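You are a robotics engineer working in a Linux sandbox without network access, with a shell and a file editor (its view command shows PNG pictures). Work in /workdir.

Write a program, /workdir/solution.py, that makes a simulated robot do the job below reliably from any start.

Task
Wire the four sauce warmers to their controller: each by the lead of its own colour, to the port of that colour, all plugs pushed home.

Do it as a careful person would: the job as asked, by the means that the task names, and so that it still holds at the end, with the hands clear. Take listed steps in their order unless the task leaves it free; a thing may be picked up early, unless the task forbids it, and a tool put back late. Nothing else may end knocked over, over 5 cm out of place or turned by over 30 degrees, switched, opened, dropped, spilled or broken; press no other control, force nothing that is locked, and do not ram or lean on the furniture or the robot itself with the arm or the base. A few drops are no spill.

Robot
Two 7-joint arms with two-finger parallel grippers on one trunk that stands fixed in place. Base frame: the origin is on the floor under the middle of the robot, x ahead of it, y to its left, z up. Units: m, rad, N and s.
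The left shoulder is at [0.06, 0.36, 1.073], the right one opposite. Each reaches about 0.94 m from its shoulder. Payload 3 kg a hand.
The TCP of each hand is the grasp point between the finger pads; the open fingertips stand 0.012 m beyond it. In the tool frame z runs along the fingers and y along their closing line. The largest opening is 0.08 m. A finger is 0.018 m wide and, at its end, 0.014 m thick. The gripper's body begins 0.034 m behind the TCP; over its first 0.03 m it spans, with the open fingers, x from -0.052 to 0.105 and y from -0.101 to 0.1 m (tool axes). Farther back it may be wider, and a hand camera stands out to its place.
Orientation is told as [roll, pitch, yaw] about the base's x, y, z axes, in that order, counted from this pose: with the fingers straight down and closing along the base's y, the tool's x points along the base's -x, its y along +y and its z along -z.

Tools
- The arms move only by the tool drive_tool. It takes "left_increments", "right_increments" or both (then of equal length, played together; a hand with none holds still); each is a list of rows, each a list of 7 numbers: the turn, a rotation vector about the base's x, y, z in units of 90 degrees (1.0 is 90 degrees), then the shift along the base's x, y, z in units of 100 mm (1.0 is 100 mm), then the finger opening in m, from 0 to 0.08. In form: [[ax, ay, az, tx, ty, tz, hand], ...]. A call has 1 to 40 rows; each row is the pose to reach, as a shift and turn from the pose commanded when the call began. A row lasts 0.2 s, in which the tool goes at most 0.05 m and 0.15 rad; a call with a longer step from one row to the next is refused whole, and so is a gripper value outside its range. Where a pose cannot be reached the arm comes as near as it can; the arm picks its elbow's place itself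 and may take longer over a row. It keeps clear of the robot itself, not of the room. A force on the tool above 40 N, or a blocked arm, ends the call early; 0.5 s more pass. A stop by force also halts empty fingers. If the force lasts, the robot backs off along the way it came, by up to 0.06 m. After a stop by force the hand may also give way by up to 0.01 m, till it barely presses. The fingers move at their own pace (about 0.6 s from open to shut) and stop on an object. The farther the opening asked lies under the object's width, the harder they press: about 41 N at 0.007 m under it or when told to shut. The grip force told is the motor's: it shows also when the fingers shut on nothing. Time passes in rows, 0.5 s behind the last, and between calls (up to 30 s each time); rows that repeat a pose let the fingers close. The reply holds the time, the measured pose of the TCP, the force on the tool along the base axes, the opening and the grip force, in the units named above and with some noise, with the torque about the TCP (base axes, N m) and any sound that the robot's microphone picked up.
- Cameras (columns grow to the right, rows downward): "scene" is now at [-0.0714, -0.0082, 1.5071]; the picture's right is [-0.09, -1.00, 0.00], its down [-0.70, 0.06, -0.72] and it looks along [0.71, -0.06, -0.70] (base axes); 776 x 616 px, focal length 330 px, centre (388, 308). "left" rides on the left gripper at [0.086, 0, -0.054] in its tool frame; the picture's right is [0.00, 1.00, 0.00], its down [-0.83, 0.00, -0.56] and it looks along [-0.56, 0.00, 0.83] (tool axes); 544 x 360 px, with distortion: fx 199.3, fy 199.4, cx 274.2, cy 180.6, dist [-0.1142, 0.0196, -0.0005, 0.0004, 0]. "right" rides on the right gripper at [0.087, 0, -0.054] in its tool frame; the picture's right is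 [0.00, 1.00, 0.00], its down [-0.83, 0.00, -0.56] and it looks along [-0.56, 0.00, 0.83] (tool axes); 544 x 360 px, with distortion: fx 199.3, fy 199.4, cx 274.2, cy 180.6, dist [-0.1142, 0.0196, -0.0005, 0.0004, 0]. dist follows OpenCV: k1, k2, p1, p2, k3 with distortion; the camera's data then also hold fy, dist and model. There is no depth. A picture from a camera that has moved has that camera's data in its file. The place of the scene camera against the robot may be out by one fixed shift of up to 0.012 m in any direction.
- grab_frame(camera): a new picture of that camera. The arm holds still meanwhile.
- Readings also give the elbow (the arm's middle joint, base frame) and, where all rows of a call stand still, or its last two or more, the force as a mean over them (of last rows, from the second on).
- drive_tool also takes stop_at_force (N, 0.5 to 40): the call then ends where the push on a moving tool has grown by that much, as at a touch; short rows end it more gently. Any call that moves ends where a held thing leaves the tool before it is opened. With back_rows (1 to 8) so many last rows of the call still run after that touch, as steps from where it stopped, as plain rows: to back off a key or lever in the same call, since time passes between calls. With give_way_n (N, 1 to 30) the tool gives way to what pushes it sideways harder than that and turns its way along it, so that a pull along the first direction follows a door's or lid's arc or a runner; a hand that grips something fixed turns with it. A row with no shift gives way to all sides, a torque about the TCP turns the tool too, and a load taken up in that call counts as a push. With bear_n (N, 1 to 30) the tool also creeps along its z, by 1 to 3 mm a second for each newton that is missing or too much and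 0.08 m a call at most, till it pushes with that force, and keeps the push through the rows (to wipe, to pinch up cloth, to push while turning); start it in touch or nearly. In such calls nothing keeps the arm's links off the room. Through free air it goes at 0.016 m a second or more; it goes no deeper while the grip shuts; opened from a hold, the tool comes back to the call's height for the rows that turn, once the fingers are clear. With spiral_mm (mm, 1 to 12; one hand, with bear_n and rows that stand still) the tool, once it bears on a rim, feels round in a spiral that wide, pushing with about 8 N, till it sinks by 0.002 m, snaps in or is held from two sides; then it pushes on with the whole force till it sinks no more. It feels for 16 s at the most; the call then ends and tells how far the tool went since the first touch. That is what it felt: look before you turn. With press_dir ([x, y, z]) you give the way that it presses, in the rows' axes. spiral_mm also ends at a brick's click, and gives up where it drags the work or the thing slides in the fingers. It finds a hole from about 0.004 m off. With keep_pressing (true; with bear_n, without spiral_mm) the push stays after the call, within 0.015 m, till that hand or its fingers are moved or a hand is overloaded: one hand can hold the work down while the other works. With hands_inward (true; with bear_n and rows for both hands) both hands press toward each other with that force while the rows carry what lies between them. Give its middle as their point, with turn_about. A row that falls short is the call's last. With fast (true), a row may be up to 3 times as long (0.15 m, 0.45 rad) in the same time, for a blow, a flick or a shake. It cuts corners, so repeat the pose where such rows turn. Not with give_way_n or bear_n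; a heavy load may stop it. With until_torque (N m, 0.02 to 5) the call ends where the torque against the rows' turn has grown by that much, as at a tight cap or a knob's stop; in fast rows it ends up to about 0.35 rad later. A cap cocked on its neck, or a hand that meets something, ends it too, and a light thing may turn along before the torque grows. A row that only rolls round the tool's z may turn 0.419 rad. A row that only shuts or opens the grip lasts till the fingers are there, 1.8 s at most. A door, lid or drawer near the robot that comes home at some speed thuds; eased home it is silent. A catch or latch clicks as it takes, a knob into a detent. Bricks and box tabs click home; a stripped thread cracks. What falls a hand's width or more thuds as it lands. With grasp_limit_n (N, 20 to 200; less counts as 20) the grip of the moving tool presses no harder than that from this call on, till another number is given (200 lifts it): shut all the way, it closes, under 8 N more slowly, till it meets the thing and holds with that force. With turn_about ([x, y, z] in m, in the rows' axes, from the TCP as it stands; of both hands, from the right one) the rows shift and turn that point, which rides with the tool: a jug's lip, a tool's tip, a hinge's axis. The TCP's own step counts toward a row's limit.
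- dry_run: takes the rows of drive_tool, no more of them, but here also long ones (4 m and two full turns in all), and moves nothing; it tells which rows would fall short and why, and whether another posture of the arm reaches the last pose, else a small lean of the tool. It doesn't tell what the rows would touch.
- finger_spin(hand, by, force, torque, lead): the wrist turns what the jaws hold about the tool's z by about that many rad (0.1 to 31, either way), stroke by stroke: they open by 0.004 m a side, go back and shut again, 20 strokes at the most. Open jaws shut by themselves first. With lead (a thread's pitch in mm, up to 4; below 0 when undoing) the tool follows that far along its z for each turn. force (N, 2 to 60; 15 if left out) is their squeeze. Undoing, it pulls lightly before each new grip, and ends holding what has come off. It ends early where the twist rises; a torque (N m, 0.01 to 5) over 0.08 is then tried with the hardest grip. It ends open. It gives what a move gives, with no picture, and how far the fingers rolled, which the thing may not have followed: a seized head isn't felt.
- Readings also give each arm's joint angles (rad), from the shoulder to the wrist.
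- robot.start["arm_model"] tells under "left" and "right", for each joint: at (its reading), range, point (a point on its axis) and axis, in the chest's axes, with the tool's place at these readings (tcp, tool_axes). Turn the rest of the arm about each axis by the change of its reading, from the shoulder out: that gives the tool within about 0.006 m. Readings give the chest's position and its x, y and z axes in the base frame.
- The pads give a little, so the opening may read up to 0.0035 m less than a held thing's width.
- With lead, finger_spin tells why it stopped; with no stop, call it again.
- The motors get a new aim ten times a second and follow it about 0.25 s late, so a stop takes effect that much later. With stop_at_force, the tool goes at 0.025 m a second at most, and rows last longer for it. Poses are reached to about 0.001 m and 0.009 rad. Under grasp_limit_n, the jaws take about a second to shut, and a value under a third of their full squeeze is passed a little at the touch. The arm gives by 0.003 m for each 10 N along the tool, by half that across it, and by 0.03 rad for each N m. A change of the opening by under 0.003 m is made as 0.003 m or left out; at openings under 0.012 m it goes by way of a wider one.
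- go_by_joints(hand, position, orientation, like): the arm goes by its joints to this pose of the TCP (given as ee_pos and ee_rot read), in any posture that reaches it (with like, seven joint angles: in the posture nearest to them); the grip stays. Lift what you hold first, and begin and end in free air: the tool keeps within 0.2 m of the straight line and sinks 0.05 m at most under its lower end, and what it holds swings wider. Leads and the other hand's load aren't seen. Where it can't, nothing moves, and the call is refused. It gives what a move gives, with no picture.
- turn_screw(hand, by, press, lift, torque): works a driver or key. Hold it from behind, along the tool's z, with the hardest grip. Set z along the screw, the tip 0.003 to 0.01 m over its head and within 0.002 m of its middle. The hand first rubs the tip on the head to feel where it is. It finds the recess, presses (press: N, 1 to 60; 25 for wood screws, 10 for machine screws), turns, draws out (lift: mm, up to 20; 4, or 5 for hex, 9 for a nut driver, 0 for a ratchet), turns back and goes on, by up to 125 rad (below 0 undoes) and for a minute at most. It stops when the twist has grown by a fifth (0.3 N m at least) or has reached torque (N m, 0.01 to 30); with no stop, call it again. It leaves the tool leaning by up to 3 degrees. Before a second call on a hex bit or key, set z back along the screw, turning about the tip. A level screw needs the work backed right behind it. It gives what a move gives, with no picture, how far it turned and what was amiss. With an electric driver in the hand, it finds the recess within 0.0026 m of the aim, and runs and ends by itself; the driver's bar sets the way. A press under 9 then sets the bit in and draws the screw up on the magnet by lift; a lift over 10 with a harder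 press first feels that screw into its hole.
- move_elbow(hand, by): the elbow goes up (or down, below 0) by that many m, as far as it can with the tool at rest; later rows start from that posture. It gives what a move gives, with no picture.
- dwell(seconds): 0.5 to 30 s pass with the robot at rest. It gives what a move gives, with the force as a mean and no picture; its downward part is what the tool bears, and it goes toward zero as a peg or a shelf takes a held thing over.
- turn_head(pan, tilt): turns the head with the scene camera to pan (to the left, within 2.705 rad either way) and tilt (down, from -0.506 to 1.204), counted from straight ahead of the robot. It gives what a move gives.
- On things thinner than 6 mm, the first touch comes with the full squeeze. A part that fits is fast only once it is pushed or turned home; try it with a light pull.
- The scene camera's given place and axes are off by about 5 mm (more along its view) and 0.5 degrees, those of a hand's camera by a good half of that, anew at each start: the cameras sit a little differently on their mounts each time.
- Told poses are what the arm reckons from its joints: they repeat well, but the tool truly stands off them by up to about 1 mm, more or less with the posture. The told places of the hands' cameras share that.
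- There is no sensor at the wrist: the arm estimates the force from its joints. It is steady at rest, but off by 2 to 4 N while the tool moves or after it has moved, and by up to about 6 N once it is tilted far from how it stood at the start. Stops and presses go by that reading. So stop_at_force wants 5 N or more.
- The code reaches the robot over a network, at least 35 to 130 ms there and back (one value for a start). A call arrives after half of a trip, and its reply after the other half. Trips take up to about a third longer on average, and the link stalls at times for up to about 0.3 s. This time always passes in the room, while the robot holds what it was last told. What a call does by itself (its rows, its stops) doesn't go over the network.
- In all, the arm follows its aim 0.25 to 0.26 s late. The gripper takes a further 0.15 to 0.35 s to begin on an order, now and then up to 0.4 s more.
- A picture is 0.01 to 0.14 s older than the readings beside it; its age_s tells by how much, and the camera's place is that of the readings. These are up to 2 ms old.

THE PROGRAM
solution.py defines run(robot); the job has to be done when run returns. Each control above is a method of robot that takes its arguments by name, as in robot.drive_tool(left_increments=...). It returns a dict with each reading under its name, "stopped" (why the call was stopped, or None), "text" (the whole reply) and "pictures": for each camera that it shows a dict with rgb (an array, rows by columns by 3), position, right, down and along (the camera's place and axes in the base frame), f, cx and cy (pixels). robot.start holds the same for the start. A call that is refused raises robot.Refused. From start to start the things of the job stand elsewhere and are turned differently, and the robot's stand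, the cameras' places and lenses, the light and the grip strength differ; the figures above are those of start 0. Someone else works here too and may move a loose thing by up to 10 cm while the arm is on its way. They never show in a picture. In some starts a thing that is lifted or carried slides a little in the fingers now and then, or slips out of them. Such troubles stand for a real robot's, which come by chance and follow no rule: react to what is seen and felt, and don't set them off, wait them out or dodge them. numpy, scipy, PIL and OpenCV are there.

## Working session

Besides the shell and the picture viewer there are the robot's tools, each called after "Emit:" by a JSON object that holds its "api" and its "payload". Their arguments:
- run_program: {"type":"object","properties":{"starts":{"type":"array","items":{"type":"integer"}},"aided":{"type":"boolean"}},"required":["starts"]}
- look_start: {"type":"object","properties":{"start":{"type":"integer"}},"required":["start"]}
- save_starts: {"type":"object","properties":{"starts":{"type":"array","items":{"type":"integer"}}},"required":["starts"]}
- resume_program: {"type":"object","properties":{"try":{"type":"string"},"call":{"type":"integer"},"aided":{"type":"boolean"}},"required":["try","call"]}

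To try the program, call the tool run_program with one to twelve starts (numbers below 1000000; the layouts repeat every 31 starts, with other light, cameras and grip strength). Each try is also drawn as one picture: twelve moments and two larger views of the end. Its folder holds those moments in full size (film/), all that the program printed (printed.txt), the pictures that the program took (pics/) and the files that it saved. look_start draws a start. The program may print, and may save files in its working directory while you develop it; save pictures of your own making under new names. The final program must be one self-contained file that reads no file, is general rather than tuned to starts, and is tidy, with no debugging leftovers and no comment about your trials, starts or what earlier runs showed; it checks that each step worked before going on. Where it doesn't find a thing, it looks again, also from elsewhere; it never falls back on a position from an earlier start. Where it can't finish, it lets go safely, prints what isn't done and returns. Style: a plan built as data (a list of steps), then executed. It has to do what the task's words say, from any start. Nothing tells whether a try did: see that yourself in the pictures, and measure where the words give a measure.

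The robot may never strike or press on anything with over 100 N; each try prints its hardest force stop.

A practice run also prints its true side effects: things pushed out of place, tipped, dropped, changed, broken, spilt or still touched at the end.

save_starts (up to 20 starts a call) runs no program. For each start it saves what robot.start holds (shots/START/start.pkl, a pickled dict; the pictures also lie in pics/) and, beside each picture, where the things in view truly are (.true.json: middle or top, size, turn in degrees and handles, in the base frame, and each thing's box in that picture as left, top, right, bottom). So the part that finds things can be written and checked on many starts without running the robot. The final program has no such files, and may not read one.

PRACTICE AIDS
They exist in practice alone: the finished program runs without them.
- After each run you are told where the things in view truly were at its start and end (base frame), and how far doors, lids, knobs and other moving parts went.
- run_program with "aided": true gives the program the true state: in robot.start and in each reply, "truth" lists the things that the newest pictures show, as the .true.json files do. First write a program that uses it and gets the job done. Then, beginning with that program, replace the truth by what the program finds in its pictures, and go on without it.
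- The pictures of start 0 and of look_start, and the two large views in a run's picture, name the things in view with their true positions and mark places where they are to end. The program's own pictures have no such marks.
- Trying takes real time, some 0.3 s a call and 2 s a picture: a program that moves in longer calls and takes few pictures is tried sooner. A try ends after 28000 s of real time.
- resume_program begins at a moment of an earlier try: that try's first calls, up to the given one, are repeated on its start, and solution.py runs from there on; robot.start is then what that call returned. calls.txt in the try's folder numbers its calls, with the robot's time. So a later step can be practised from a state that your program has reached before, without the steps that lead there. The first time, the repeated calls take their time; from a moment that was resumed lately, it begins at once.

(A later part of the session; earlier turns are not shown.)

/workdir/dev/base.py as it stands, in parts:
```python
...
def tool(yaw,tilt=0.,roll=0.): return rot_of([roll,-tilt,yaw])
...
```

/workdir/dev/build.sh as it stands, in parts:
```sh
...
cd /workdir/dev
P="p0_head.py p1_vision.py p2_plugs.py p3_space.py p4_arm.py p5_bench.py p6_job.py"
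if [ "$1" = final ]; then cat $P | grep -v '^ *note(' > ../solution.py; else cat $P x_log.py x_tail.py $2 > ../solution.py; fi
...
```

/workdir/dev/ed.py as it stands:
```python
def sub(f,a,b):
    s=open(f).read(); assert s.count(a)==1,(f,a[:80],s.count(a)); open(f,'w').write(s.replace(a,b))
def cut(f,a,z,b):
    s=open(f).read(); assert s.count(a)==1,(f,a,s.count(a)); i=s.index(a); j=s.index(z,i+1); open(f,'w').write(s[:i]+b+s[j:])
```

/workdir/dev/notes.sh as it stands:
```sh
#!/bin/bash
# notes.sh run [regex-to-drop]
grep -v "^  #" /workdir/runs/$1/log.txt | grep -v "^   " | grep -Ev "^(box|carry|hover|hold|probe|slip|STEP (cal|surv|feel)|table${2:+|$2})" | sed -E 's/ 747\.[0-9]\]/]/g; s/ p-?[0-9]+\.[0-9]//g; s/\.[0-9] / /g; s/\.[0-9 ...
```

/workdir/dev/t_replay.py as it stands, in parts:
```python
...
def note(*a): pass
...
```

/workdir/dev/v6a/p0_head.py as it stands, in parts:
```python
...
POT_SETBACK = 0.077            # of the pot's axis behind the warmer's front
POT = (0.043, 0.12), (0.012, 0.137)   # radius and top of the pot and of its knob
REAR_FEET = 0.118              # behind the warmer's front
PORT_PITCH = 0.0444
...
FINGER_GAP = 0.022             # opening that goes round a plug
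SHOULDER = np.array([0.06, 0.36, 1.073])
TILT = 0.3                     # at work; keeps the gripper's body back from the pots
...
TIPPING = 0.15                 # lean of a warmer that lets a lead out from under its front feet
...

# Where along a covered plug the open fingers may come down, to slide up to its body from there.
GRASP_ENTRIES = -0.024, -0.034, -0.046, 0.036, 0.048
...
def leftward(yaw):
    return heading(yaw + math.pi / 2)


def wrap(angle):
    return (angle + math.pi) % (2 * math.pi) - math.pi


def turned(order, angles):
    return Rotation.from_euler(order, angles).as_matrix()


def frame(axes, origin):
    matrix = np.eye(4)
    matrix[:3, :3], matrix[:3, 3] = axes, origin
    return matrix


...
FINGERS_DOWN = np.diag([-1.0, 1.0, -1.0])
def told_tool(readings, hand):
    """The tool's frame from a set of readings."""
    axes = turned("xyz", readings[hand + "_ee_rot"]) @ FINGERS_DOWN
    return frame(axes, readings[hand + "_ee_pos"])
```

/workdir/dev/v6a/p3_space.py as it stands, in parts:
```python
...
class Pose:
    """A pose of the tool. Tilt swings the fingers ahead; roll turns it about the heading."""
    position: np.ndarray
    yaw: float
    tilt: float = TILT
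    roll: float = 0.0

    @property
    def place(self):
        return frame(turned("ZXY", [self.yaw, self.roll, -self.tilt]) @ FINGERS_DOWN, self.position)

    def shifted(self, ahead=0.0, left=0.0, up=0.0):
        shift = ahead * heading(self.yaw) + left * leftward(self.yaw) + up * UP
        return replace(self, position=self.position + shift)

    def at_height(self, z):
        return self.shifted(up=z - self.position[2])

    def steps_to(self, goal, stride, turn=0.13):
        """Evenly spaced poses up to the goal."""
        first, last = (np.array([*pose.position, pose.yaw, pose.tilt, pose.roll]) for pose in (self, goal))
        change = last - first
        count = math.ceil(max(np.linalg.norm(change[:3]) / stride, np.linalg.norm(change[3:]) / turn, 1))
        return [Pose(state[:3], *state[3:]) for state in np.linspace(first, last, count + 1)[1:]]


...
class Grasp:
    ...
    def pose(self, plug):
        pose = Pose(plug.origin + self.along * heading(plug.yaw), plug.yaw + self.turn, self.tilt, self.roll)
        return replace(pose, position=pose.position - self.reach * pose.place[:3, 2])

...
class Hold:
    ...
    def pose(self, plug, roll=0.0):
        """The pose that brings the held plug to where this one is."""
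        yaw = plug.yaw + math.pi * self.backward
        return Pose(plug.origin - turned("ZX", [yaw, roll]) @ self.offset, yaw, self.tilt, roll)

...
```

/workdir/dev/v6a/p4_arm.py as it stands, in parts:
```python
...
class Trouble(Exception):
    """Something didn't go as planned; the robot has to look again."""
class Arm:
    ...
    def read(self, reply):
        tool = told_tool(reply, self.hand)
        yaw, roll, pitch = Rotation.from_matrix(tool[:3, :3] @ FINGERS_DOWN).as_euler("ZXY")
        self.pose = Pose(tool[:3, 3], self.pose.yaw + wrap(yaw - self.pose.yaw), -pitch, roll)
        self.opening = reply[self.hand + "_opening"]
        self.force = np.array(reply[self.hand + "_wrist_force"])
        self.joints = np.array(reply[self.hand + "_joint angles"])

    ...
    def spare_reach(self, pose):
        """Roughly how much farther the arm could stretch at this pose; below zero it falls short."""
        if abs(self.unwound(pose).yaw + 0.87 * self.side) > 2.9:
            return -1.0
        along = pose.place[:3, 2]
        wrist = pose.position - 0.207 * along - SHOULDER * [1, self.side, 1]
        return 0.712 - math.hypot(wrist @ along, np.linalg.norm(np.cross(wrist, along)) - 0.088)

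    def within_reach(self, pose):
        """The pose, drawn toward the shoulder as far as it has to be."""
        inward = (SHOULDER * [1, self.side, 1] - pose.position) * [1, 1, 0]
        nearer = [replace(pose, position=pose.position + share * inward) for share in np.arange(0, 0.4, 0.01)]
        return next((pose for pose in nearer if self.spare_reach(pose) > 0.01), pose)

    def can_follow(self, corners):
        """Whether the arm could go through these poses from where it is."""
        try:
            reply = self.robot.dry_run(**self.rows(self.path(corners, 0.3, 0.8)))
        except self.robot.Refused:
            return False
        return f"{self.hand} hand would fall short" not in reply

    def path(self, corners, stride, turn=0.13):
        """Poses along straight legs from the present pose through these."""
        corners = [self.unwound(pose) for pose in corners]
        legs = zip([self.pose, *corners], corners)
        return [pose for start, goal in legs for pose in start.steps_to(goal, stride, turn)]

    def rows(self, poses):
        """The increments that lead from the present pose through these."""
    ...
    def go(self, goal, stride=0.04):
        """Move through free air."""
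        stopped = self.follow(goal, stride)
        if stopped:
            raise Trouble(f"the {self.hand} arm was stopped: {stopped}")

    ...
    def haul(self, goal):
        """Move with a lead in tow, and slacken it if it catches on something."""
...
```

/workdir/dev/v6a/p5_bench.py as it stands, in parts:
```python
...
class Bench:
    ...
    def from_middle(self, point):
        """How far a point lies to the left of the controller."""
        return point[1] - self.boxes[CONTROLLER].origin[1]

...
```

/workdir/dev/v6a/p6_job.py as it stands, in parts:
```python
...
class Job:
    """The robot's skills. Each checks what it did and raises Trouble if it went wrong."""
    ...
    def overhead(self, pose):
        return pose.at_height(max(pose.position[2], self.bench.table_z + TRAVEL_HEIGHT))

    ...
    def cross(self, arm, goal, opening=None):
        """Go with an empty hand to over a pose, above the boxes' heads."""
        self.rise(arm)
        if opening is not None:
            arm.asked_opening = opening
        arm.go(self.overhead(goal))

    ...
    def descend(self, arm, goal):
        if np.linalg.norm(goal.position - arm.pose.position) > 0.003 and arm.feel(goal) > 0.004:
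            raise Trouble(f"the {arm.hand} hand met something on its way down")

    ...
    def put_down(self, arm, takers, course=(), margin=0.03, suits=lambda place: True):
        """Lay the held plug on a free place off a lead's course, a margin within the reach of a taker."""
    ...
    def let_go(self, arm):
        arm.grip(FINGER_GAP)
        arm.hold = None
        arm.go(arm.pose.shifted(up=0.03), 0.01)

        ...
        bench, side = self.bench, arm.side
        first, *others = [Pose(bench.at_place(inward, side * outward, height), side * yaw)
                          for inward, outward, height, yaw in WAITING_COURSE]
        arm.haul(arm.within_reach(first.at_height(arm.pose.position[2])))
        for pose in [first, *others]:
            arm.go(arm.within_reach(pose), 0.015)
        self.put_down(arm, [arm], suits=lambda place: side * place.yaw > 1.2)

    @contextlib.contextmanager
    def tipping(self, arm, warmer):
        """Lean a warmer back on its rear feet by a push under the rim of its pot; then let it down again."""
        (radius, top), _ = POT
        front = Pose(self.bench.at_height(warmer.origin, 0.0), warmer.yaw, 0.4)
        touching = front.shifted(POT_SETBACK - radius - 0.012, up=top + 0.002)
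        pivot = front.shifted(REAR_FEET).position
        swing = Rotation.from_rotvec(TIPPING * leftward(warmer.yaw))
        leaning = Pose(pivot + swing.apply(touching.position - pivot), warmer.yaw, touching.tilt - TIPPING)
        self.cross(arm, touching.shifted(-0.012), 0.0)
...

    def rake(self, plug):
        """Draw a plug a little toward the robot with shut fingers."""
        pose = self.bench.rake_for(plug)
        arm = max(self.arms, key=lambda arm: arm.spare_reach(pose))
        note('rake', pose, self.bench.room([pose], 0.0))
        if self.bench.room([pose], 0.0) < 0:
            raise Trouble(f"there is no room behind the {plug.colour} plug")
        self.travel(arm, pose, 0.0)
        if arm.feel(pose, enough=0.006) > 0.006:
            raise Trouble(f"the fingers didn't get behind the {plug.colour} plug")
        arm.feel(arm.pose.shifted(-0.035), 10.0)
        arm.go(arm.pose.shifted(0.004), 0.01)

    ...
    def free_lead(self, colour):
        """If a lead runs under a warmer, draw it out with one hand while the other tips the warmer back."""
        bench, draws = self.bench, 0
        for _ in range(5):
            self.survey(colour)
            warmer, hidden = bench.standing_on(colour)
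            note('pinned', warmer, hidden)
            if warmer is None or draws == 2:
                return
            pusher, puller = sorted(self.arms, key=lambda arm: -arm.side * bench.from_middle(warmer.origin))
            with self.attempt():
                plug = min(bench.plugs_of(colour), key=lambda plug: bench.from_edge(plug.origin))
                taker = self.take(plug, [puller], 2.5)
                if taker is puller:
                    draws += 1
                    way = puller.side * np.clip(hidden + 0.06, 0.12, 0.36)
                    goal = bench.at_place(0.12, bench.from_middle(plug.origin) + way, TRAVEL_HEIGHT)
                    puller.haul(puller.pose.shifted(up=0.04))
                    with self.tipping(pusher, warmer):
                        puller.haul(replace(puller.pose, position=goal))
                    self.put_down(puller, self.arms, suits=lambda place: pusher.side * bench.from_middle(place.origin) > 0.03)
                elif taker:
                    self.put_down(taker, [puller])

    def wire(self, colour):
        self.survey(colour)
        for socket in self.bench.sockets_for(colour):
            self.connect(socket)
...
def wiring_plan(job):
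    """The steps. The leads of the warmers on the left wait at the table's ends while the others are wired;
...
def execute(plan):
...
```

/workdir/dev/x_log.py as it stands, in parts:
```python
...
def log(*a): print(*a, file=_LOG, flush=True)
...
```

```bash
cd /workdir/dev; cat > /tmp/e.py <<'EOF'
from ed import *
sub('p3_space.py', '''    @property
    def place(self):
        return frame(turned("ZXY", [self.yaw, self.roll, -self.tilt]) @ FINGERS_DOWN, self.position)
''', '''    @property
    def place(self):
        return frame(turned("ZXY", [self.yaw, self.roll, -self.tilt]) @ FINGERS_DOWN, self.position)

    def moved_to(self, place):
        """The pose of a frame of the tool, with the count of turns nearest to this one's."""
        yaw, roll, pitch = Rotation.from_matrix(place[:3, :3] @ FINGERS_DOWN).as_euler("ZXY")
        return Pose(place[:3, 3], self.yaw + wrap(yaw - self.yaw), -pitch, roll)

    def swung(self, pivot, rotation_vector):
        swing = Rotation.from_rotvec(rotation_vector).as_matrix()
        return self.moved_to(frame(swing, pivot - swing @ pivot) @ self.place)
''')
sub('p4_arm.py', '''        tool = told_tool(reply, self.hand)
        yaw, roll, pitch = Rotation.from_matrix(tool[:3, :3] @ FINGERS_DOWN).as_euler("ZXY")
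        self.pose = Pose(tool[:3, 3], self.pose.yaw + wrap(yaw - self.pose.yaw), -pitch, roll)
''', '''        self.pose = self.pose.moved_to(told_tool(reply, self.hand))
''')
sub('p4_arm.py', '''    def can_follow(self, corners):
        """Whether the arm could go through these poses from where it is."""
        try:
            reply = self.robot.dry_run(**self.rows(self.path(corners, 0.3, 0.8)))
''', '''    def can_follow(self, corners, stride=0.3):
        """Whether the arm could go through these poses from where it is."""
        try:
            reply = self.robot.dry_run(**self.rows(self.path(corners, stride, 0.8)))
''')
cut('p6_job.py', '''    @contextlib.contextmanager
    def tipping(''', '''    def rake(self''', '''    def knob_way(self, arm, warmer):
        """Poses that lead a hand to a warmer's knob from its own side, clear of the other arm, and on to tip it."""
        front = Pose(self.bench.at_height(warmer.origin, 0.0), warmer.yaw)
        knob = front.shifted(POT_SETBACK, up=POT[-1][1])
        for turn, tilt in KNOB_GRIPS:
            grip = replace(knob, yaw=knob.yaw - turn * arm.side, tilt=tilt)
            above = self.overhead(grip)
            way = [arm.within_reach(replace(above, position=above.position + [-0.02, 0.1 * arm.side, 0.0])), above,
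                   grip, grip.swung(front.shifted(REAR_FEET).position, TIPPING * leftward(warmer.yaw))]
            if arm.spare_reach(way[-1]) > 0.005 and arm.can_follow(way, 0.05):
                return way
        raise Trouble("the warmer's knob can't be reached")

    @contextlib.contextmanager
    def tipping(self, arm, warmer):
        """Take a warmer by its knob and lean it back on its rear feet; afterwards let it down again."""
        beside, above, grip, leaning = self.knob_way(arm, warmer)
        with contextlib.ExitStack() as undo:
            undo.callback(self.park, arm)
            self.cross(arm, beside, KNOB_GAP)
            undo.callback(arm.go, beside)
            arm.go(above)
            undo.callback(arm.go, above, 0.01)
            self.descend(arm, grip)
            undo.callback(arm.grip, KNOB_GAP)
            arm.grip(0.0)
            note('knob', arm.pose, arm.opening)
            if abs(arm.opening - KNOB_WIDTH) > 0.003:
                raise Trouble("the fingers didn't shut on the warmer's knob")
            undo.callback(arm.follow, grip, 0.003)
            arm.go(leaning, 0.003)
            note('tipped', arm.pose, arm.force, arm.opening)
            if abs(arm.opening - KNOB_WIDTH) > 0.003:
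                raise Trouble("the warmer's knob slipped out of the fingers")
            yield

''')
sub('p6_job.py', '''                    puller.haul(puller.pose.shifted(up=0.04))
                    with self.tipping(pusher, warmer):
                        puller.haul(replace(puller.pose, position=goal))
                    self.put_down(puller, self.arms, suits=lambda place: pusher.side * bench.from_middle(place.origin) > 0.03)
''', '''                    try:
                        with self.tipping(pusher, warmer):
                            puller.haul(puller.pose.shifted(up=0.04))
                            puller.haul(replace(puller.pose, position=goal))
                    finally:
                        if puller.pose.position[2] < bench.table_z + 0.03:
                            self.let_go(puller)
                    self.put_down(puller, self.arms, suits=lambda place: pusher.side * bench.from_middle(place.origin) > 0.03)
''')
sub('p0_head.py', '''REAR_FEET = 0.118 ''', '''KNOB_WIDTH = 0.02
REAR_FEET = 0.118 ''')
sub('p0_head.py', '''SHOULDER = np''', '''KNOB_GAP = 0.035               # and round a pot's knob
SHOULDER = np''')
sub('p0_head.py', '''# Where along a covered''', '''# Turns of the hand toward the robot's middle, and its tilts, with which it may take a warmer's knob.
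KNOB_GRIPS = (0.0, 0.2), (0.6, 0.3), (1.2, 0.3), (0.0, 0.4), (0.0, 0.6)

# Where along a covered''')
EOF
PYTHONPATH=. python3 /tmp/e.py
cat > e_free.py <<'EOF'

def _run(spy):
    job = Job(spy)
    execute([(job.calibrate,), (job.survey,), (job.feel_table,)])
    _tipping = job.tipping
    @contextlib.contextmanager
    def tipping(arm, warmer):
        def tr(): log('T', [(t['centre'], t['yaw']) for t in spy.grab_frame(camera='scene')['truth'] if 'warmer' in t['name'] and np.linalg.norm(t['centre'] - warmer.origin) < 0.1])
        tr()
        with _tipping(arm, warmer):
            tr(); yield
        tr()
    job.tipping = tipping
    execute(wiring_plan(job)); execute([(job.stand_clear,)]); print("home:", len(job.bench.home))
EOF
./build.sh dev e_free.py
```

```text
2238 solution.py
```

```bash
cd /workdir; grep -n "passed its limit" runs/043_start1/log.txt | cut -c1-120; n=$(grep -n "passed its limit" runs/043_start1/log.txt | head -1 | cut -d: -f1); sed -n "$((n-32)),$((n+22))p" runs/043_start1/log.txt | cut -c1-210
```

```text
393:  #266 [602.7 3s] l13 [0.7624, -0.0284, 0.7901] [0.035, -0.142, 0.143] F [-1.3, 1.3, -0.6] op 0.0118  stopped in row
hold [  1.5  -0.  -14.8] 0.0118 @249 p47
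carry 0.0980 0.0000 @249 p47
  #250 [570.2 7s] l4 [0.6731, 0.0956, 0.8365] [0.235, -0.147, -1.518] F [-0.6, -0.4, 0.1] op 0.0118 {'stop_at_force': 10.0}  
  #251 [576.2 12s] l13 [0.735, -0.0258, 0.8386] [-0.002, -0.15, 0.094] F [-0.4, 1.9, 0.5] op 0.0119 {'stop_at_force': 10.0}  
  #252 [576.9 2s] l1 [0.7344, -0.0262, 0.8426] [-0.002, -0.15, 0.103] F [-1.2, 0.5, 1.1] op 0.0119 {'stop_at_force': 8.0}  
  #253 pic 48 left
box controller [771.4  -0.1 772.3] y5.7 -> [769.8  -3.8 773.4] y8.3 @253 p48
box green [ 836.9 -149.2  773.4] y-22.4 -> [ 842.1 -157.4  777.9] y-21.0 @253 p48
box yellow [741.7 180.9 774.3] y1.9 -> [737.7 172.9 773.7] y0.9 @253 p48
  #254 [580.6 7s] l14 [0.7351, -0.0317, 0.7886] [0.0, -0.15, 0.145] F [-1.3, -0.4, 1.8] op 0.0119 {'stop_at_force': 8.0}  
  #255 pic 49 left
slip -0.0042 0.0119 @255 p49
  #256 [581.8 2s] l3 [0.7427, -0.0302, 0.7883] [0.0, -0.15, 0.145] F [-2.5, -1.0, 1.8] op 0.0119   
  #257 [582.7 2s] l2 [0.7453, -0.0297, 0.7923] [0.0, -0.15, 0.145] F [-2.1, -0.3, -0.8] op 0.0119   
probe 0.0000 [0.1 0.1 0.6] @257 p49
   twists [-14.  14.] 
  #258 [583.7 2s] l2 [0.7477, -0.0293, 0.7916] [0.0, -0.15, 0.145] F [-2.9, -0.8, -0.4] op 0.0119   
   push -0.5 [-0.9 -0.4  0.4]  -0.7 
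  #259 [584.6 2s] l2 [0.7497, -0.0286, 0.7919] [0.0, -0.15, 0.145] F [-1.7, -0.7, 0.5] op 0.0119   
   push 1.6 [ 0.3 -0.5  1.3]  -0.4 
  #260 [585.5 2s] l2 [0.7516, -0.0284, 0.7918] [0.0, -0.15, 0.145] F [-1.7, -0.2, 0.2] op 0.0119   
   push 3.5 [0.4 0.  1. ]  -0.5 
  #261 [588.7 7s] l13 [0.7543, -0.0282, 0.7918] [0.009, -0.148, 0.145] F [-1.5, 0.5, 0.1] op 0.0118   
   push 6.2 [0.7 0.7 0.9]  -0.5 
  #262 [591.8 8s] l13 [0.7548, -0.0283, 0.7918] [0.003, -0.145, 0.143] F [-4.2, -0.7, 0.5] op 0.0118   
   push 6.7 [-2.1 -0.1  1.3]  -0.5 
  #263 [595.0 8s] l13 [0.7576, -0.0263, 0.789] [0.007, -0.146, 0.152] F [0.0, 2.8, -3.7] op 0.0118   
   push 9.7 [ 2.5  2.8 -2.9]  -3.3 
  #264 [598.1 7s] l13 [0.7598, -0.027, 0.7894] [0.002, -0.15, 0.147] F [0.0, 1.7, -5.1] op 0.0118   
   push 11.8 [ 2.4  1.7 -4.3]  -2.9 
  #265 [601.2 8s] l13 [0.7612, -0.0274, 0.7895] [0.002, -0.143, 0.141] F [-2.4, -2.2, -6.8] op 0.0118   
   push 13.1 [-0.6 -1.8 -6. ]  -2.8 
  #266 [602.7 3s] l13 [0.7624, -0.0284, 0.7901] [0.035, -0.142, 0.143] F [-1.3, 1.3, -0.6] op 0.0118  stopped in row 5 (left hand): the force on the tool passed its limit at 40 N (the readings are from after th
   push 14.2 [1.  1.5 0.2]  -2.2 
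  #267 [604.0 2s] l2 [0.7624, -0.0285, 0.7901] [0.035, -0.142, 0.143] F [-0.6, -0.1, 0.4] op 0.0217   ['stops so far: 1, the hardest at 40 N']
  #268 [605.4 1s] l4 [0.7621, -0.0286, 0.8201] [0.035, -0.142, 0.143] F [-0.9, 0.5, -0.3] op 0.0217   ['stops so far: 1, the hardest at 40 N']
  #269 [606.9 1s] l4 [0.7623, -0.0287, 0.9103] [0.035, -0.142, 0.143] F [-1.3, 0.4, 0.9] op 0.0217   ['stops so far: 1, the hardest at 40 N']
  #270 [608.2 1s] l1 [0.7289, -0.0322, 0.9111] [0.002, -0.094, 0.147] F [-0.8, 0.3, 0.8] op 0.08   ['stops so far: 1, the hardest at 40 N']
  #271 [611.1 2s] l12 [0.7304, -0.0316, 0.865] [0.002, -0.103, 0.147] F [-1.9, -0.7, 1.9] op 0.08 {'stop_at_force': 8.0}  ['stops so far: 1, the hardest at 40 N']
  #272 pic 50 left
box controller [769.8  -3.8 773.4] y8.3 -> [771.9  -9.3 773.9] y9.8 @272 p50
seat the blue port 0.0040 False @272 p50
  #273 [612.2 1s] l2 [0.7302, -0.0316, 0.9106] [0.004, -0.103, 0.147] F [0.1, 0.3, 0.4] op 0.08   ['stops so far: 1, the hardest at 40 N']
  #274 [615.7 2s] l14 [0.4697, 0.4207, 1.0105] [-0.009, -0.004, -0.005] F [-1.0, 0.2, 0.9] op 0.08   ['stops so far: 1, the hardest at 40 N']
  #275 [619.6 3s] r13 [0.7549, -0.036, 0.9115] [0.0, -0.302, 0.174] F [-1.0, 1.0, -0.3] op 0.0215   ['stops so far: 1, the hardest at 40 N']
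  #276 [624.9 3s] r20 [0.7547, -0.0347, 0.8331] [0.0, -0.3, 0.166] F [-1.1, 1.8, 0.5] op 0.0215 {'stop_at_force': 8.0}  ['stops so far: 1, the hardest at 40 N']
  #277 [628.1 3s] r13 [0.7546, -0.0333, 0.7912] [0.0, -0.298, 0.175] F [-1.4, 0.2, 3.3] op 0.0215 {'stop_at_force': 8.0} stopped in row 13 (right hand): the force on the tool changed by as much as was asked; th
  #278 [629.5 3s] r3 [0.7541, -0.0339, 0.7884] [0.002, -0.298, 0.175] F [-1.4, 2.1, 2.6] op 0.0217 {'stop_at_force': 8.0} stopped in row 3 (right hand): the force on the tool changed by as much as was asked; th
  #279 [630.9 2s] r2 [0.7541, -0.0336, 0.7864] [0.007, -0.297, 0.169] F [-2.5, 2.2, 2.5] op 0.0217 {'stop_at_force': 8.0} stopped in row 2 (right hand): the force on the tool changed by as much as was asked; th
TROUBLE the right hand met something on its way down @279 p50
  #280 [632.5 2s] r5 [0.7547, -0.0354, 0.9094] [-0.004, -0.302, 0.171] F [-1.5, 0.9, 0.5] op 0.0215   ['stops so far: 1, the hardest at 40 N']
  #281 [633.2 0s] r1 [0.755, -0.0344, 0.9109] [0.003, -0.297, 0.169] F [-1.4, -0.2, 0.7] op 0.0215   ['stops so far: 1, the hardest at 40 N']
  #282 [637.8 3s] r20 [0.755, -0.0342, 0.8334] [0.004, -0.298, 0.169] F [-0.9, 0.4, 1.6] op 0.0215 {'stop_at_force': 8.0}  ['stops so far: 1, the hardest at 40 N']
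  #283 [640.9 3s] r13 [0.7552, -0.034, 0.7856] [-0.003, -0.3, 0.173] F [-3.7, 0.1, 7.7] op 0.0216 {'stop_at_force': 8.0}  ['stops so far: 1, the hardest at 40 N']
  #284 [642.2 3s] r2 [0.7551, -0.0344, 0.7847] [-0.002, -0.302, 0.172] F [-4.1, 1.3, 5.7] op 0.0   ['stops so far: 1, the hardest at 40 N']
```

```bash
cd /workdir/dev; cat t_pics.py; python3 t_pics.py 043_start1:47,48,49,50,51,53; ./notes.sh 043_start1 | sed -n 12,40p; grep -n "^box" ../runs/043_start1/log.txt | head -30 | cut -c1-120
```

```text
from t_common import *
O=[];L=[]
for a in sys.argv[1:]:
    run,ns=a.split(':')
    for n in ns.split(','):
        d=rd(glob.glob(f'/workdir/runs/{run}/p{int(n):03d}_*')[0]); O.append(d['pictures'][d['cam']]['rgb']); L.append(run[4:]+' '+n)
mont(O,3,'/workdir/dev/a.png',L)
put red[675. -629 747. ] y-86 0.0000 0.0000 @90 p18
set aside right red[576 -592 746] y258 red[677. -637 746] y263 @101 p20
STEP free_lead green @101 p20
pinned None -0.5100 @101 p20
STEP free_lead blue @101 p20
pinned None -0.5100 @101 p20
STEP wire green @101 p20
fetch the green warmer green[715 -77 747. ] y127 green[680 -104. 747. ] y126 | way @104 p21
take green[715 -77 747. ] y127 1.0550 right G(a0 u0.00 t0.00 r-0.23 c1 e0) @105 p21
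put green[623. -74 747. ] y86 0.0000 0.0000 @112 p22
fetch the green warmer green[661 -78. 747. ] y73 green[626 -73 747. ] y90 | way @125 p25
take green[661 -78. 747. ] y73 1.2001 right G(a0 u0.00 t0.30 r0.00 c1 e0) @126 p25
seat the green warmer 0.0026 True @167 p31
fetch the green port green[620 -46. 747. ] y113 | way @175 p34
take green[620 -46. 747. ] y113 0.3726 right G(a0 u0.00 t0.30 r0.00 c1 e0) @178 p34
seat the green port 0.0006 True @207 p38
STEP wire blue @207 p38
straighten [0 -0 -0 2 -0 0 0] [0. -0 -0 2 -0 0 -0] @213 p40
fetch the blue port blue[677 93 747. ] y277 blue[513 175 747. ] y240 | way blue[513 175 747. ] y240 @216 p41
take blue[514 180 747. ] y239 0.0000 left G(a0 u0.00 t0.30 r0.00 c1 e0) @219 p42
put blue[610. 5 747. ] y-86 0.0000 0.0000 @227 p43
fetch the blue port blue[677 93 747. ] y275 blue[607 0 747. ] y277 | way @241 p46
take blue[677 93 747. ] y275 0.5329 left G(a0 u0.00 t0.15 r0.23 c1 e0) @242 p46
seat the blue port 0.0040 False @272 p50
TROUBLE the right hand met something on its way down @279 p50
seat the blue port None False @290 p51
fetch the blue port blue[608 -53 747. ] y301 blue[768 -57 747. ] y150 | way blue[768 -57 747. ] y150 @298 p54
TROUBLE the blue plug isn't where it seemed to be @300 p55
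fetch the blue port blue[609. -52 747. ] y301 blue[756. -12 747. ] y164 | way blue[756. -12 747. ] y164 @307 p58
38:box green [ 858.4 -212.5  774.7] y-9.1 -> [ 833.1 -174.9  775. ] y-11.6 @33 p12
39:box red [711.8 310.4 772.9] y8.1 -> [715.  312.6 777.9] y5.8 @33 p12
136:box green [ 833.1 -174.9  775. ] y-11.6 -> [ 835.4 -173.6  774.2] y-10.9 @104 p21
162:box green [ 835.4 -173.6  774.2] y-10.9 -> [ 850.  -182.3  775.1] y-20.7 @122 p24
163:box red [715.  312.6 777.9] y5.8 -> [712.3 310.8 773.9] y7.3 @122 p24
184:box not seen from 55 @136 p27
187:box green [ 850.  -182.3  775.1] y-20.7 -> [ 830.1 -147.6  773.7] y-23.2 @138 p28
195:box green [ 830.1 -147.6  773.7] y-23.2 -> [ 831.9 -148.   773.5] y-23.5 @143 p29
196:box controller [770.7   0.1 772.1] y5.2 -> [768.3  -1.  774.1] y5.1 @143 p29
237:box green [ 831.9 -148.   773.5] y-23.5 -> [ 836.5 -149.1  773.1] y-23.7 @167 p31
244:box green [ 836.5 -149.1  773.1] y-23.7 -> [ 830.3 -150.5  773.4] y-22.8 @172 p33
245:box blue [ 877.4 -401.2  775.9] y-28.6 -> [ 879.4 -406.2  775.2] y-28.6 @172 p33
268:box controller [768.3  -1.  774.1] y5.1 -> [768.8  -1.4 773.5] y5.3 @188 p36
269:box green [ 830.3 -150.5  773.4] y-22.8 -> [ 836.9 -149.2  773.4] y-22.4 @188 p36
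300:box controller [768.8  -1.4 773.5] y5.3 -> [769.5  -1.2 773.1] y5.5 @207 p38
308:box red [712.3 310.8 773.9] y7.3 -> [715.9 312.9 777.8] y5.4 @212 p40
314:box controller [769.5  -1.2 773.1] y5.5 -> [771.2  -9.2 777.2] y7.7 @216 p41
315:box yellow [739.9 180.3 777.8] y1.6 -> [741.7 180.9 774.3] y1.9 @216 p41
345:box controller [771.2  -9.2 777.2] y7.7 -> [771.4  -0.1 772.3] y5.7 @238 p45
367:box controller [771.4  -0.1 772.3] y5.7 -> [769.8  -3.8 773.4] y8.3 @253 p48
368:box green [ 836.9 -149.2  773.4] y-22.4 -> [ 842.1 -157.4  777.9] y-21.0 @253 p48
369:box yellow [741.7 180.9 774.3] y1.9 -> [737.7 172.9 773.7] y0.9 @253 p48
401:box controller [769.8  -3.8 773.4] y8.3 -> [771.9  -9.3 773.9] y9.8 @272 p50
422:box controller [771.9  -9.3 773.9] y9.8 -> [772.4  -4.8 773.3] y7.3 @290 p51
429:box green [ 842.1 -157.4  777.9] y-21.0 -> [ 831.6 -149.8  775. ] y-22.4 @295 p53
430:box blue [ 879.4 -406.2  775.2] y-28.6 -> [ 877.3 -402.   775.3] y-28.1 @295 p53
431:box yellow [737.7 172.9 773.7] y0.9 -> [739.8 180.2 778.3] y1.4 @295 p53
438:box green [ 831.6 -149.8  775. ] y-22.4 -> [ 836.  -148.9  773.8] y-23.6 @300 p55
450:box yellow [739.8 180.2 778.3] y1.4 -> [745.7 189.8 774.9] y1.2 @309 p59
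476:box yellow [745.7 189.8 774.9] y1.2 -> [740.1 180.1 777.7] y1.6 @328 p62
```

View /workdir/dev/a.png

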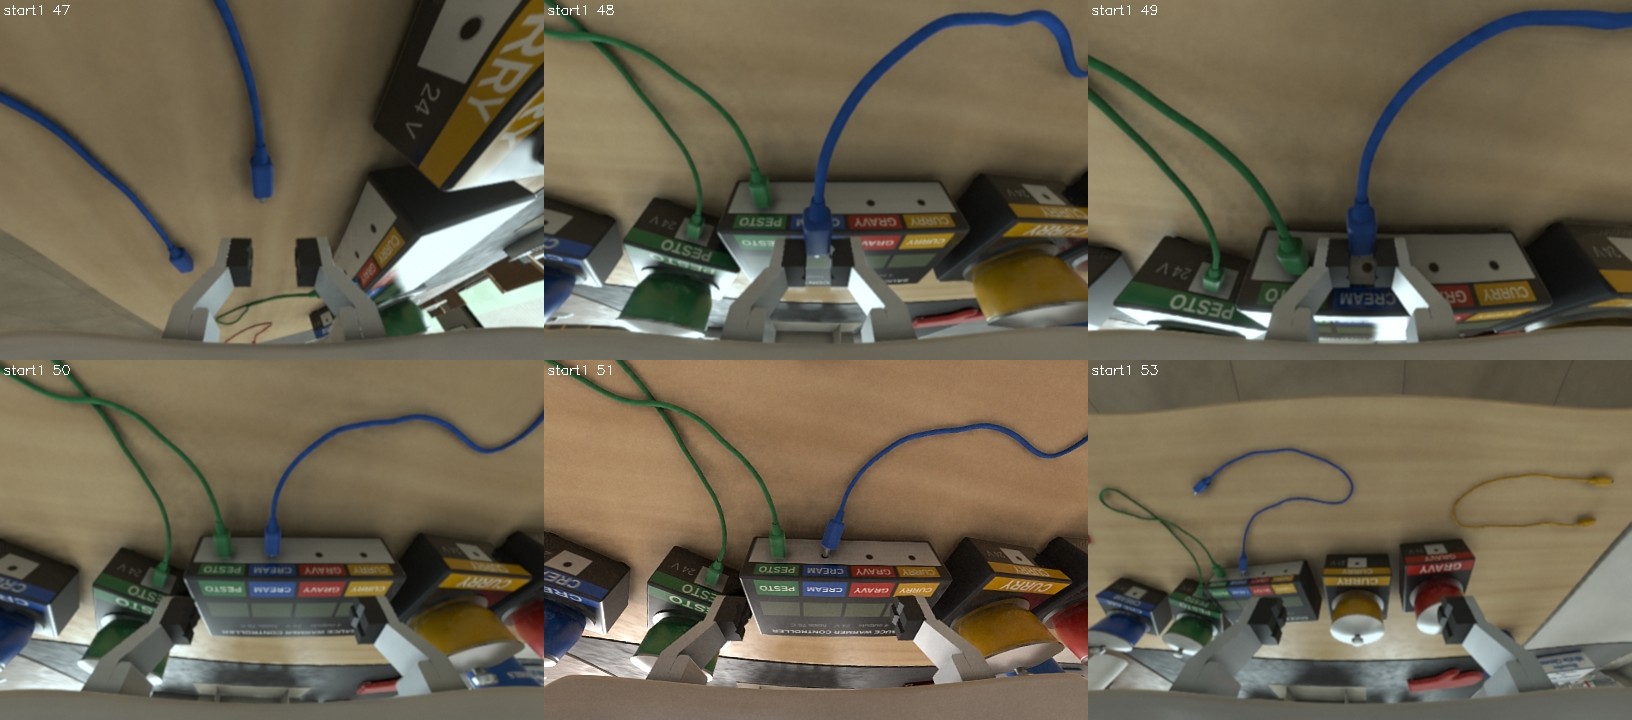

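```bash
cd /workdir/dev; cat p1_vision.py
```

```text
# ---------------------------------------------------------------- cameras

def picture_frame(picture):
    axes = np.column_stack([picture[key] for key in ("right", "down", "along")])
    return frame(Rotation.from_matrix(axes).as_matrix(), picture["position"])


class Eye:
    """What is known of one hand camera: its place on the tool and its colour cast."""

    def __init__(self, readings, hand):
        camera = picture_frame(readings["pictures"][hand])
        self.told_mount = np.linalg.inv(told_tool(readings, hand)) @ camera
        self.mount = self.told_mount
        self.cast = np.zeros(2)


def sample(image, pixels):
    """Bilinear samples of an image; zero outside it."""
    flat = np.ascontiguousarray(pixels, np.float32).reshape(-1, pixels.shape[-2], 2)
    return cv2.remap(image, flat, None, cv2.INTER_LINEAR).reshape(pixels.shape[:-1])


class View:
    """One picture of a hand camera, with maps of what each pixel shows."""

    def __init__(self, picture, eye, opening):
        self.picture, self.eye, self.opening = picture, eye, opening
        self.tool = picture_frame(picture) @ np.linalg.inv(eye.told_mount)
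        self.camera = self.tool @ eye.mount
        rgb = cv2.GaussianBlur(picture["rgb"].astype(np.float32), (0, 0), 0.6)
        logs = np.log(rgb + 5.0)
        self.chroma = logs[..., :2] - logs[..., 1:]
        self.maps = {"light": np.log(rgb.mean(2) + 10.0)}
        for colour in COLOURS:
            self.maps[colour] = self.likeness(colour, WOOD * (0.4 if colour == "blue" else 1.0), 0.25, 0.75)
            self.maps[colour + " lead"] = self.likeness(colour, WOOD, 0.15, 0.45)
        self.maps["any"] = np.max([self.maps[colour] for colour in COLOURS], axis=0)
        self.clear = self.past_the_hand()

    def likeness(self, colour, plain, least, full):
        """How much each pixel is of this colour rather than of the plain one, 0 to 1."""
        way = COLOURS[colour] - plain
        off = self.chroma - (self.eye.cast + plain).astype(np.float32)
        along = off @ way / (way @ way)
        across = np.abs(off @ [way[1], -way[0]]) / (way @ way)
        pure = ramp(across / np.maximum(along, 0.3), 0.9, 0.55)
        return (ramp(along, least, full) * pure).astype(np.float32)

    def past_the_hand(self):
        """1 where the view isn't blocked by the camera's own hand."""
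        clear = np.ones(self.chroma.shape[:2], np.float32)
        half = self.opening / 2
        for side in (1, -1):
            pad = grid([-0.0095, 0.0095], side * (half + np.array([0.0, 0.0135])), [-0.008, 0.0095])
            root = grid([-0.011, 0.011], side * (half + np.array([0.008, 0.028])), [-0.026, -0.04])
            neck = grid([-0.010, 0.010], side * (half + np.array([0.005, 0.0145])), [-0.007])
            for part in (pad, np.vstack([neck, root])):
                self.blank(clear, carry(self.tool, part))
        rim = self.project(carry(self.tool, grid([0.016], np.linspace(-0.11, 0.11, 23), [-0.030])))
        width, height = clear.shape[::-1]
        body = np.vstack([[0, rim[0, 1]], rim, [width, rim[-1, 1]], [width, height], [0, height]])
        cv2.fillPoly(clear, [np.round(body).astype(np.int32)], 0.0)
        return clear

    def blank(self, mask, corners):
        """Zero a mask where a convex solid covers the picture."""
        corners = corners[(corners - self.camera[:3, 3]) @ self.camera[:3, 2] > 0.02]
        if len(corners) > 2:
            halfway = (corners[:, None] + corners).reshape(-1, 3) / 2
            pixels = np.clip(self.project(halfway), -2000, 2000).astype(np.float32)
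            cv2.fillConvexPoly(mask, np.round(cv2.convexHull(pixels)).astype(np.int32), 0.0)

    def without(self, solids):
        """The same view with these convex solids masked out."""
        view = copy.copy(self)
        view.clear = self.clear.copy()
        for corners in solids:
            self.blank(view.clear, corners)
        return view

    def seen_from(self, tool):
        """The same view, as if the tool had stood in this frame."""
        view = copy.copy(self)
        view.tool, view.camera = tool, tool @ self.eye.mount
        return view

    def project(self, points, camera=None):
        camera = self.camera if camera is None else camera
        local = (np.asarray(points) - camera[:3, 3]) @ camera[:3, :3]
        depth = np.maximum(local[..., 2], 1e-3)
        x, y = np.clip(local[..., 0] / depth, -4, 4), np.clip(local[..., 1] / depth, -4, 4)
        k1, k2, p1, p2, k3 = self.picture.get("dist", np.zeros(5))
        r2 = x * x + y * y
        radial = 1 + r2 * (k1 + r2 * (k2 + r2 * k3))
        u = x * radial + 2 * p1 * x * y + p2 * (r2 + 2 * x * x)
        v = y * radial + 2 * p2 * x * y + p1 * (r2 + 2 * y * y)
        fx, fy = self.picture["f"], self.picture.get("fy", self.picture["f"])
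        return np.stack([fx * u + self.picture["cx"], fy * v + self.picture["cy"]], -1)

    def look_up(self, name, points):
        """A map's values at points in space, and whether the points are in view."""
        pixels = self.project(points)
        return sample(self.maps[name], pixels), sample(self.clear, pixels) > 0.99


def measure_cast(view, table_z):
    """The camera's colour cast, from the table top right ahead of it."""
    x, y = view.camera[:2, 3]
    patch = grid(x + np.linspace(0.06, 0.17, 23), y + np.linspace(-0.2, 0.2, 41), [table_z])
    pixels = view.project(patch)
    chroma = [np.median(sample(np.ascontiguousarray(view.chroma[..., k]), pixels)) for k in (0, 1)]
    return np.clip(np.array(chroma) - WOOD, -0.12, 0.12)


# ---------------------------------------------------------------- fitting edges

@dataclass
class Edges:
    """Points on the edges of a model; each map rises in the direction `rise`."""
    points: list = field(default_factory=list)
    along: list = field(default_factory=list)
    rise: list = field(default_factory=list)
    maps: list = field(default_factory=list)

    def add(self, point, along, rise, name):
        self.points.append(point)
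        self.along.append(along)
        self.rise.append(rise)
        self.maps.append(name)

    def line(self, start, end, rise, name, count):
        start, end = np.array(start), np.array(end)
        for point in np.linspace(start, end, count):
            self.add(point, (end - start) / np.linalg.norm(end - start), rise, name)


def trace_edges(view, edges, place, reach, camera=None, masked=True):
    """Where the picture shows each edge point: pixel, normal, and whether it was found."""
    points = np.array(edges.points)
    pixels = view.project(carry(place, points), camera)
    along = view.project(carry(place, points + 1e-4 * np.array(edges.along)), camera) - pixels
    rise = view.project(carry(place, points + 1e-4 * np.array(edges.rise)), camera) - pixels
    normal = along[:, ::-1] * [1, -1] / (np.linalg.norm(along, axis=1, keepdims=True) + 1e-9)
    normal *= np.sign((normal * rise).sum(1, keepdims=True))
    steps = np.arange(-reach - 1, reach + 1.01, 0.5)
    track = pixels[:, None] + steps[:, None] * normal[:, None]
    profile = np.zeros(track.shape[:2])
    for name in set(edges.maps):
        mine = np.array(edges.maps) == name
        profile[mine] = sample(view.maps[name], track[mine])
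    slope = profile[:, 4:] - profile[:, :-4]
    steps = steps[2:-2]
    best = np.argmax(slope * (1 - 0.3 * (steps / reach) ** 2), axis=1)
    peak = slope[np.arange(len(best)), best]
    near = np.abs(steps - steps[best][:, None]) <= 2
    weight = np.clip(slope - 0.5 * peak[:, None], 0, None) * near + 1e-9 * near
    shift = (weight * steps).sum(1) / weight.sum(1)
    found = peak > 0.15
    if masked:
        beside = pixels[:, None] + np.array([-2, 0, 2])[:, None] * normal[:, None]
        visible = sample(view.clear, beside).min(1) > 0.99
    else:
        visible = np.ones(len(points), bool)
    return pixels + shift[:, None] * normal, normal, found & visible, visible


def place_of(state):
    """The frame of a thing from its position, yaw and upward pitch."""
    return frame(turned("ZY", [state[3], -state[4]]), state[:3])


def fit_edges(views, model, start, doubt, reaches, expected, masked=True):
    """Move a thing till the edges of its model lie on those in the views.

    The state is position, yaw and pitch; doubt tells how far each may stray. Two more
    numbers take up how far light and colour bleed over an edge. Returns the state and
    the share of the visible edge points (at least of those expected) that agree.
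    """
    start, doubt = np.array([*start, 0.0, 0.0]), np.array([*doubt, 0.3, 0.4])

    def misfit(state, traced):
        errors, place = [(state - start) / doubt], place_of(state)
        for view, points, is_light, (pixels, normal, found, _) in traced:
            off = ((view.project(carry(place, points)) - pixels) * normal).sum(1)
            errors.append((off + np.where(is_light, state[5], state[6]))[found] / 0.6)
        return np.concatenate(errors)

    def soften(squares, scale):
        ratio = np.where(np.arange(len(squares)) < len(start), 0.0, squares / scale)
        cost = np.where(ratio > 0, scale * np.log1p(ratio), squares)
        return np.array([cost, 1 / (1 + ratio), 0 * squares])

    state = start
    for reach in reaches:
        place, traced = place_of(state), []
        for view in views:
            edges = model(view, place)
            traced.append((view, np.array(edges.points), np.array(edges.maps) == "light",
                           trace_edges(view, edges, place, reach, masked=masked)))
        state = least_squares(misfit, state, args=(traced,), max_nfev=25,
                              loss=lambda squares: soften(squares, max(1, reach / 2) ** 2),
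                              x_scale=[0.001, 0.001, 0.001, 0.02, 0.02, 0.3, 0.3]).x
    visible = sum(trace[3].sum() for *_, trace in traced)
    agreeing = np.sum(np.abs(misfit(state, traced)[len(start):]) < 1.7)
    return state[:5], agreeing / max(visible, expected)


def pad_edges(opening):
    """The tip and the outer edge of the black finger pads, in the tool frame."""
    edges = Edges()
    x, tip, outer = 0.0088, 0.0087, 0.0091
    for side in (1, -1):
        y = side * (opening / 2 + np.array([0.0025, outer - 0.0015, outer]))
        edges.line((x, y[0], tip), (x, y[1], tip), (0, 0, 1), "light", 6)
        edges.line((x, y[2], -0.004), (x, y[2], tip - 0.002), (0, side, 0), "light", 8)
    return edges


def find_pad_shift(view, edges, part):
    """The shift in pixels that best lays one pad's edges on the picture."""
    points = np.array(edges.points)[part]
    inner, outer = (view.project(carry(view.tool, points + step * np.array(edges.rise)[part]))
                    for step in (-0.0009, 0.0009))
    shifts = grid(np.arange(-26, 27), np.arange(-26, 27))
    light = view.maps["light"]
    dark = sample(light, inner + shifts[:, None])
    step = np.minimum(sample(light, outer + shifts[:, None]) - dark, 0.6)
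    score = np.minimum(step[:, :6].mean(1), step[:, 6:].mean(1)) + 0.5 * step.mean(1)
    return shifts[np.argmax(score - 0.3 * dark.mean(1))]


def calibrate_mount(views):
    """The camera's true place on the tool, from its own pads; None if they don't fit."""
    told = views[0].eye.told_mount

    def mount(change):
        return frame(Rotation.from_rotvec(change[3:]).as_matrix() @ told[:3, :3], told[:3, 3] + change[:3])

    def misfit(change, targets):
        errors = [change / ([0.008] * 3 + [0.008] * 3)]
        for view, edges, (pixels, normal, found, _) in zip(views, models, targets):
            seen = view.project(edges.points, mount(change))
            errors.append(((seen - pixels) * normal).sum(1)[found] / 0.5)
        return np.concatenate(errors)

    models = [pad_edges(view.opening) for view in views]
    targets = []
    for view, edges in zip(views, models):
        _, normal, _, everywhere = trace_edges(view, edges, view.tool, 3, masked=False)
        pixels = view.project(carry(view.tool, edges.points))
        for part in (slice(0, 14), slice(14, 28)):
            pixels[part] += find_pad_shift(view, edges, part)
        targets.append((pixels, normal, everywhere, everywhere))
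    change = np.zeros(6)
    for reach in (4, 3, 3):
        change = least_squares(misfit, change, args=(targets,), loss="soft_l1", x_scale=0.001).x
        targets = [trace_edges(view, edges, view.tool, reach, view.tool @ mount(change), False)
                   for view, edges in zip(views, models)]
    change = least_squares(misfit, change, args=(targets,), loss="cauchy", x_scale=0.001).x
    agreeing = np.sum(np.abs(misfit(change, targets)[6:]) < 1.6) / (28 * len(views))
    return mount(change) if agreeing > 0.75 and np.abs(change[:3]).max() < 0.012 else None


# ---------------------------------------------------------------- searching the table

def match_on_table(views, groups, score, area, step, yaws, table_z):
    """Slide a pattern over the table at several turns.

    groups is a list of (map name, points); score turns the groups' mean values into
    one number. Returns the best score and its yaw for each place, and the places.
    """
    margin = int(max(np.linalg.norm(points[:, :2], axis=1).max() for _, points in groups) / step) + 2
    xs = np.arange(area[0] - margin * step, area[1] + margin * step, step)
    ys = np.arange(area[2] - margin * step, area[3] + margin * step, step)
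    plane = np.stack(np.meshgrid(xs, ys, [table_z], indexing="ij"), -1)[:, :, 0]
    rows, columns = len(xs) - 2 * margin, len(ys) - 2 * margin
    layers = {}
    for name, points in groups:
        for z in set(points[:, 2]):
            if (name, z) not in layers:
                layers[name, z] = [view.look_up(name, plane + z * UP) for view in views]
    for key, seen in layers.items():
        layers[key] = [np.dstack([value * visible, visible]).astype(np.float32) for value, visible in seen]
    best, best_yaw = np.full((rows, columns), -1.0), np.zeros((rows, columns))
    for yaw, index in itertools.product(yaws, range(len(views))):
        means, shown = [], 1.0
        for name, points in groups:
            cells = np.round(points @ turned("z", yaw).T / step).astype(int) + margin
            total = np.zeros((rows, columns, 2), np.float32)
            for (i, j, _), z in zip(cells, points[:, 2]):
                total += layers[name, z][index][i:i + rows, j:j + columns]
            means.append(total[..., 0] / np.maximum(total[..., 1], 1))
            shown = np.minimum(shown, total[..., 1] / len(points))
        value = score(*means) * ramp(shown, 0.15, 0.6)
        better = value > best
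        best[better], best_yaw[better] = value[better], yaw
    return best, best_yaw, plane[margin:-margin, margin:-margin]


def peaks(best, best_yaw, places, spacing, least, count):
    """The strongest separate matches as (score, place, yaw)."""
    best, found = best.copy(), []
    while len(found) < count and best.max() > least:
        cell = np.unravel_index(np.argmax(best), best.shape)
        found.append((best[cell], places[cell].copy(), best_yaw[cell]))
        best[np.linalg.norm(places - places[cell], axis=2) < spacing] = -1
    return found


def around(point, radius):
    return point[0] - radius, point[0] + radius, point[1] - radius, point[1] + radius


# ---------------------------------------------------------------- boxes

@dataclass
class Box:
    """A warmer or the controller. Its origin is on the front face, level with the sockets;
    x points into the box, y to the left."""
    colours: tuple              # of its sockets, from left to right
    origin: np.ndarray
    yaw: float

    @property
    def is_warmer(self):
        return len(self.colours) == 1

    @property
    def place(self):
        return frame(turned("z", self.yaw), self.origin)

    def offsets(self):
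        count = len(self.colours)
        return PORT_PITCH * ((count - 1) / 2 - np.arange(count))

    def socket(self, colour):
        return self.origin + leftward(self.yaw) * self.offsets()[self.colours.index(colour)]

    def edges(self):
        edges = Edges()
        if self.is_warmer:
            plate, top, bottom, label, counts = 0.0165, 0.0095, -0.0159, 0.0558, (8, 18)
        else:
            plate, top, bottom, label, counts = 0.095, 0.0115, -0.0255, 0.0205, (30, 6)
        inner = plate - 0.003
        edges.line((0, -inner, bottom), (0, inner, bottom), (0, 0, 1), "light", counts[0])
        if self.is_warmer:
            edges.line((0, -inner, top), (0, inner, top), (0, 0, -1), "light", counts[0])
        for side in (1, -1):
            edges.line((0, side * plate, bottom + 0.003), (0, side * plate, top - 0.003),
                       (0, -side, 0), "light", 8)
        for colour, y in zip(self.colours, self.offsets()):
            for z, rise in ((0.0114 if self.is_warmer else 0.0122, 1), (0.0253, -1)):
                edges.line((0, y - label + 0.003, z), (0, y + label - 0.003, z), (0, 0, rise), colour, counts[1])
            for side in (1, -1):
                edges.line((0, y + side * label, 0.015), (0, y + side * label, 0.023), (0, -side, 0), colour, 4)
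            for angle in np.arange(12) * math.pi / 6:
                out = np.array([0, math.cos(angle), math.sin(angle)])
                edges.add([0, y, 0] + 0.003 * out, np.cross([1, 0, 0], out), out, "light")
        return edges


def face_points(ys, zs):
    return grid([0.0], ys, SOCKET_HEIGHT + np.array(zs))


def warmer_pattern(colour):
    """A coloured band on the front and the top, over a light plate in a dark face."""
    band = face_points([-0.05, -0.042, -0.034, 0.034, 0.042, 0.05], [0.019])
    top = grid([0.012], [-0.05, -0.042, 0.042, 0.05], [BASE_HEIGHT])
    groups = [(colour, np.vstack([band, top])),
              (colour, face_points([-0.045, -0.03, 0.03, 0.045], [0.004, -0.012])),
              ("light", face_points([-0.011, -0.007, 0.007, 0.011], [0.004, -0.003, -0.011])),
              ("light", np.vstack([face_points([-0.024, 0.024, 0.04], [0.004, -0.003, -0.011]),
                                   face_points([-0.01, 0.0, 0.01], [-0.023])]))]

    def score(on_label, off_label, on_plate, off_plate):
        label, plate = on_label - off_label, (on_plate - off_plate) / 0.9
        return np.minimum(label, plate) + 0.2 * (label + np.minimum(plate, 1.2))

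    return groups, score


def controller_pattern():
    """A row of labels of all four colours, with no colour round it."""
    ports = PORT_PITCH * (np.arange(4) - 1.5)
    ys = np.concatenate([ports - 0.016, ports + 0.016])
    row = np.vstack([face_points(ys, [0.017]), grid([0.008, 0.02], ys, [BASE_HEIGHT])])
    beside = np.vstack([face_points(ys, [0.006]), grid([0.032], ys, [BASE_HEIGHT]),
                        grid([0.008, 0.02], [-0.096, 0.096], [BASE_HEIGHT])])

    def score(off_row, *on_row):
        return np.sum(on_row, axis=0) * ramp(np.min(on_row, axis=0), 0.0, 0.06) - off_row

    return [("any", beside)] + [(colour, row) for colour in COLOURS], score


def read_port_colours(views, box):
    """The order of the colours over the controller's ports, from left to right."""
    strength = {}
    for port, colour in itertools.product(range(4), COLOURS):
        label = grid([0.0], PORT_PITCH * (1.5 - port) + np.linspace(-0.016, 0.016, 9), [0.015, 0.019, 0.023])
        seen = [view.look_up(colour, carry(box.place, label)) for view in views]
        strength[port, colour] = sum((value * visible).sum() for value, visible in seen)
    return max(itertools.permutations(COLOURS),
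               key=lambda order: sum(strength[pair] for pair in enumerate(order)))


def fit_box(views, box, reaches=(4, 3, 2), height_doubt=0.003):
    """Refine a box on the edges of its front. Returns it and the share of edges that agree."""
    edges = box.edges()
    state, agreeing = fit_edges(views, lambda view, place: edges, [*box.origin, box.yaw, 0.0],
                                [0.02, 0.02, height_doubt, 0.15, 1e-4], reaches, 40)
    return Box(box.colours, state[:3], state[3]), agreeing


def find_boxes(views, name, area, table_z):
    """What looks like the controller or the warmer of a colour in an area, the surest first."""
    groups, score = controller_pattern() if name == CONTROLLER else warmer_pattern(name)
    matches = match_on_table(views, groups, score, area, 0.003, np.radians(np.arange(-49, 50, 7)), table_z)
    fits = []
    for _, place, yaw in peaks(*matches, 0.008, 0.25, 4):
        box = Box((name,), place + SOCKET_HEIGHT * UP, yaw)
        if name == CONTROLLER:
            box.colours = read_port_colours(views, box)
        fits.append(fit_box(views, box, (5, 3, 2), 0.001))
    return [box for box, agreeing in sorted(fits, key=lambda fit: -fit[1]) if agreeing > 0.4]
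```

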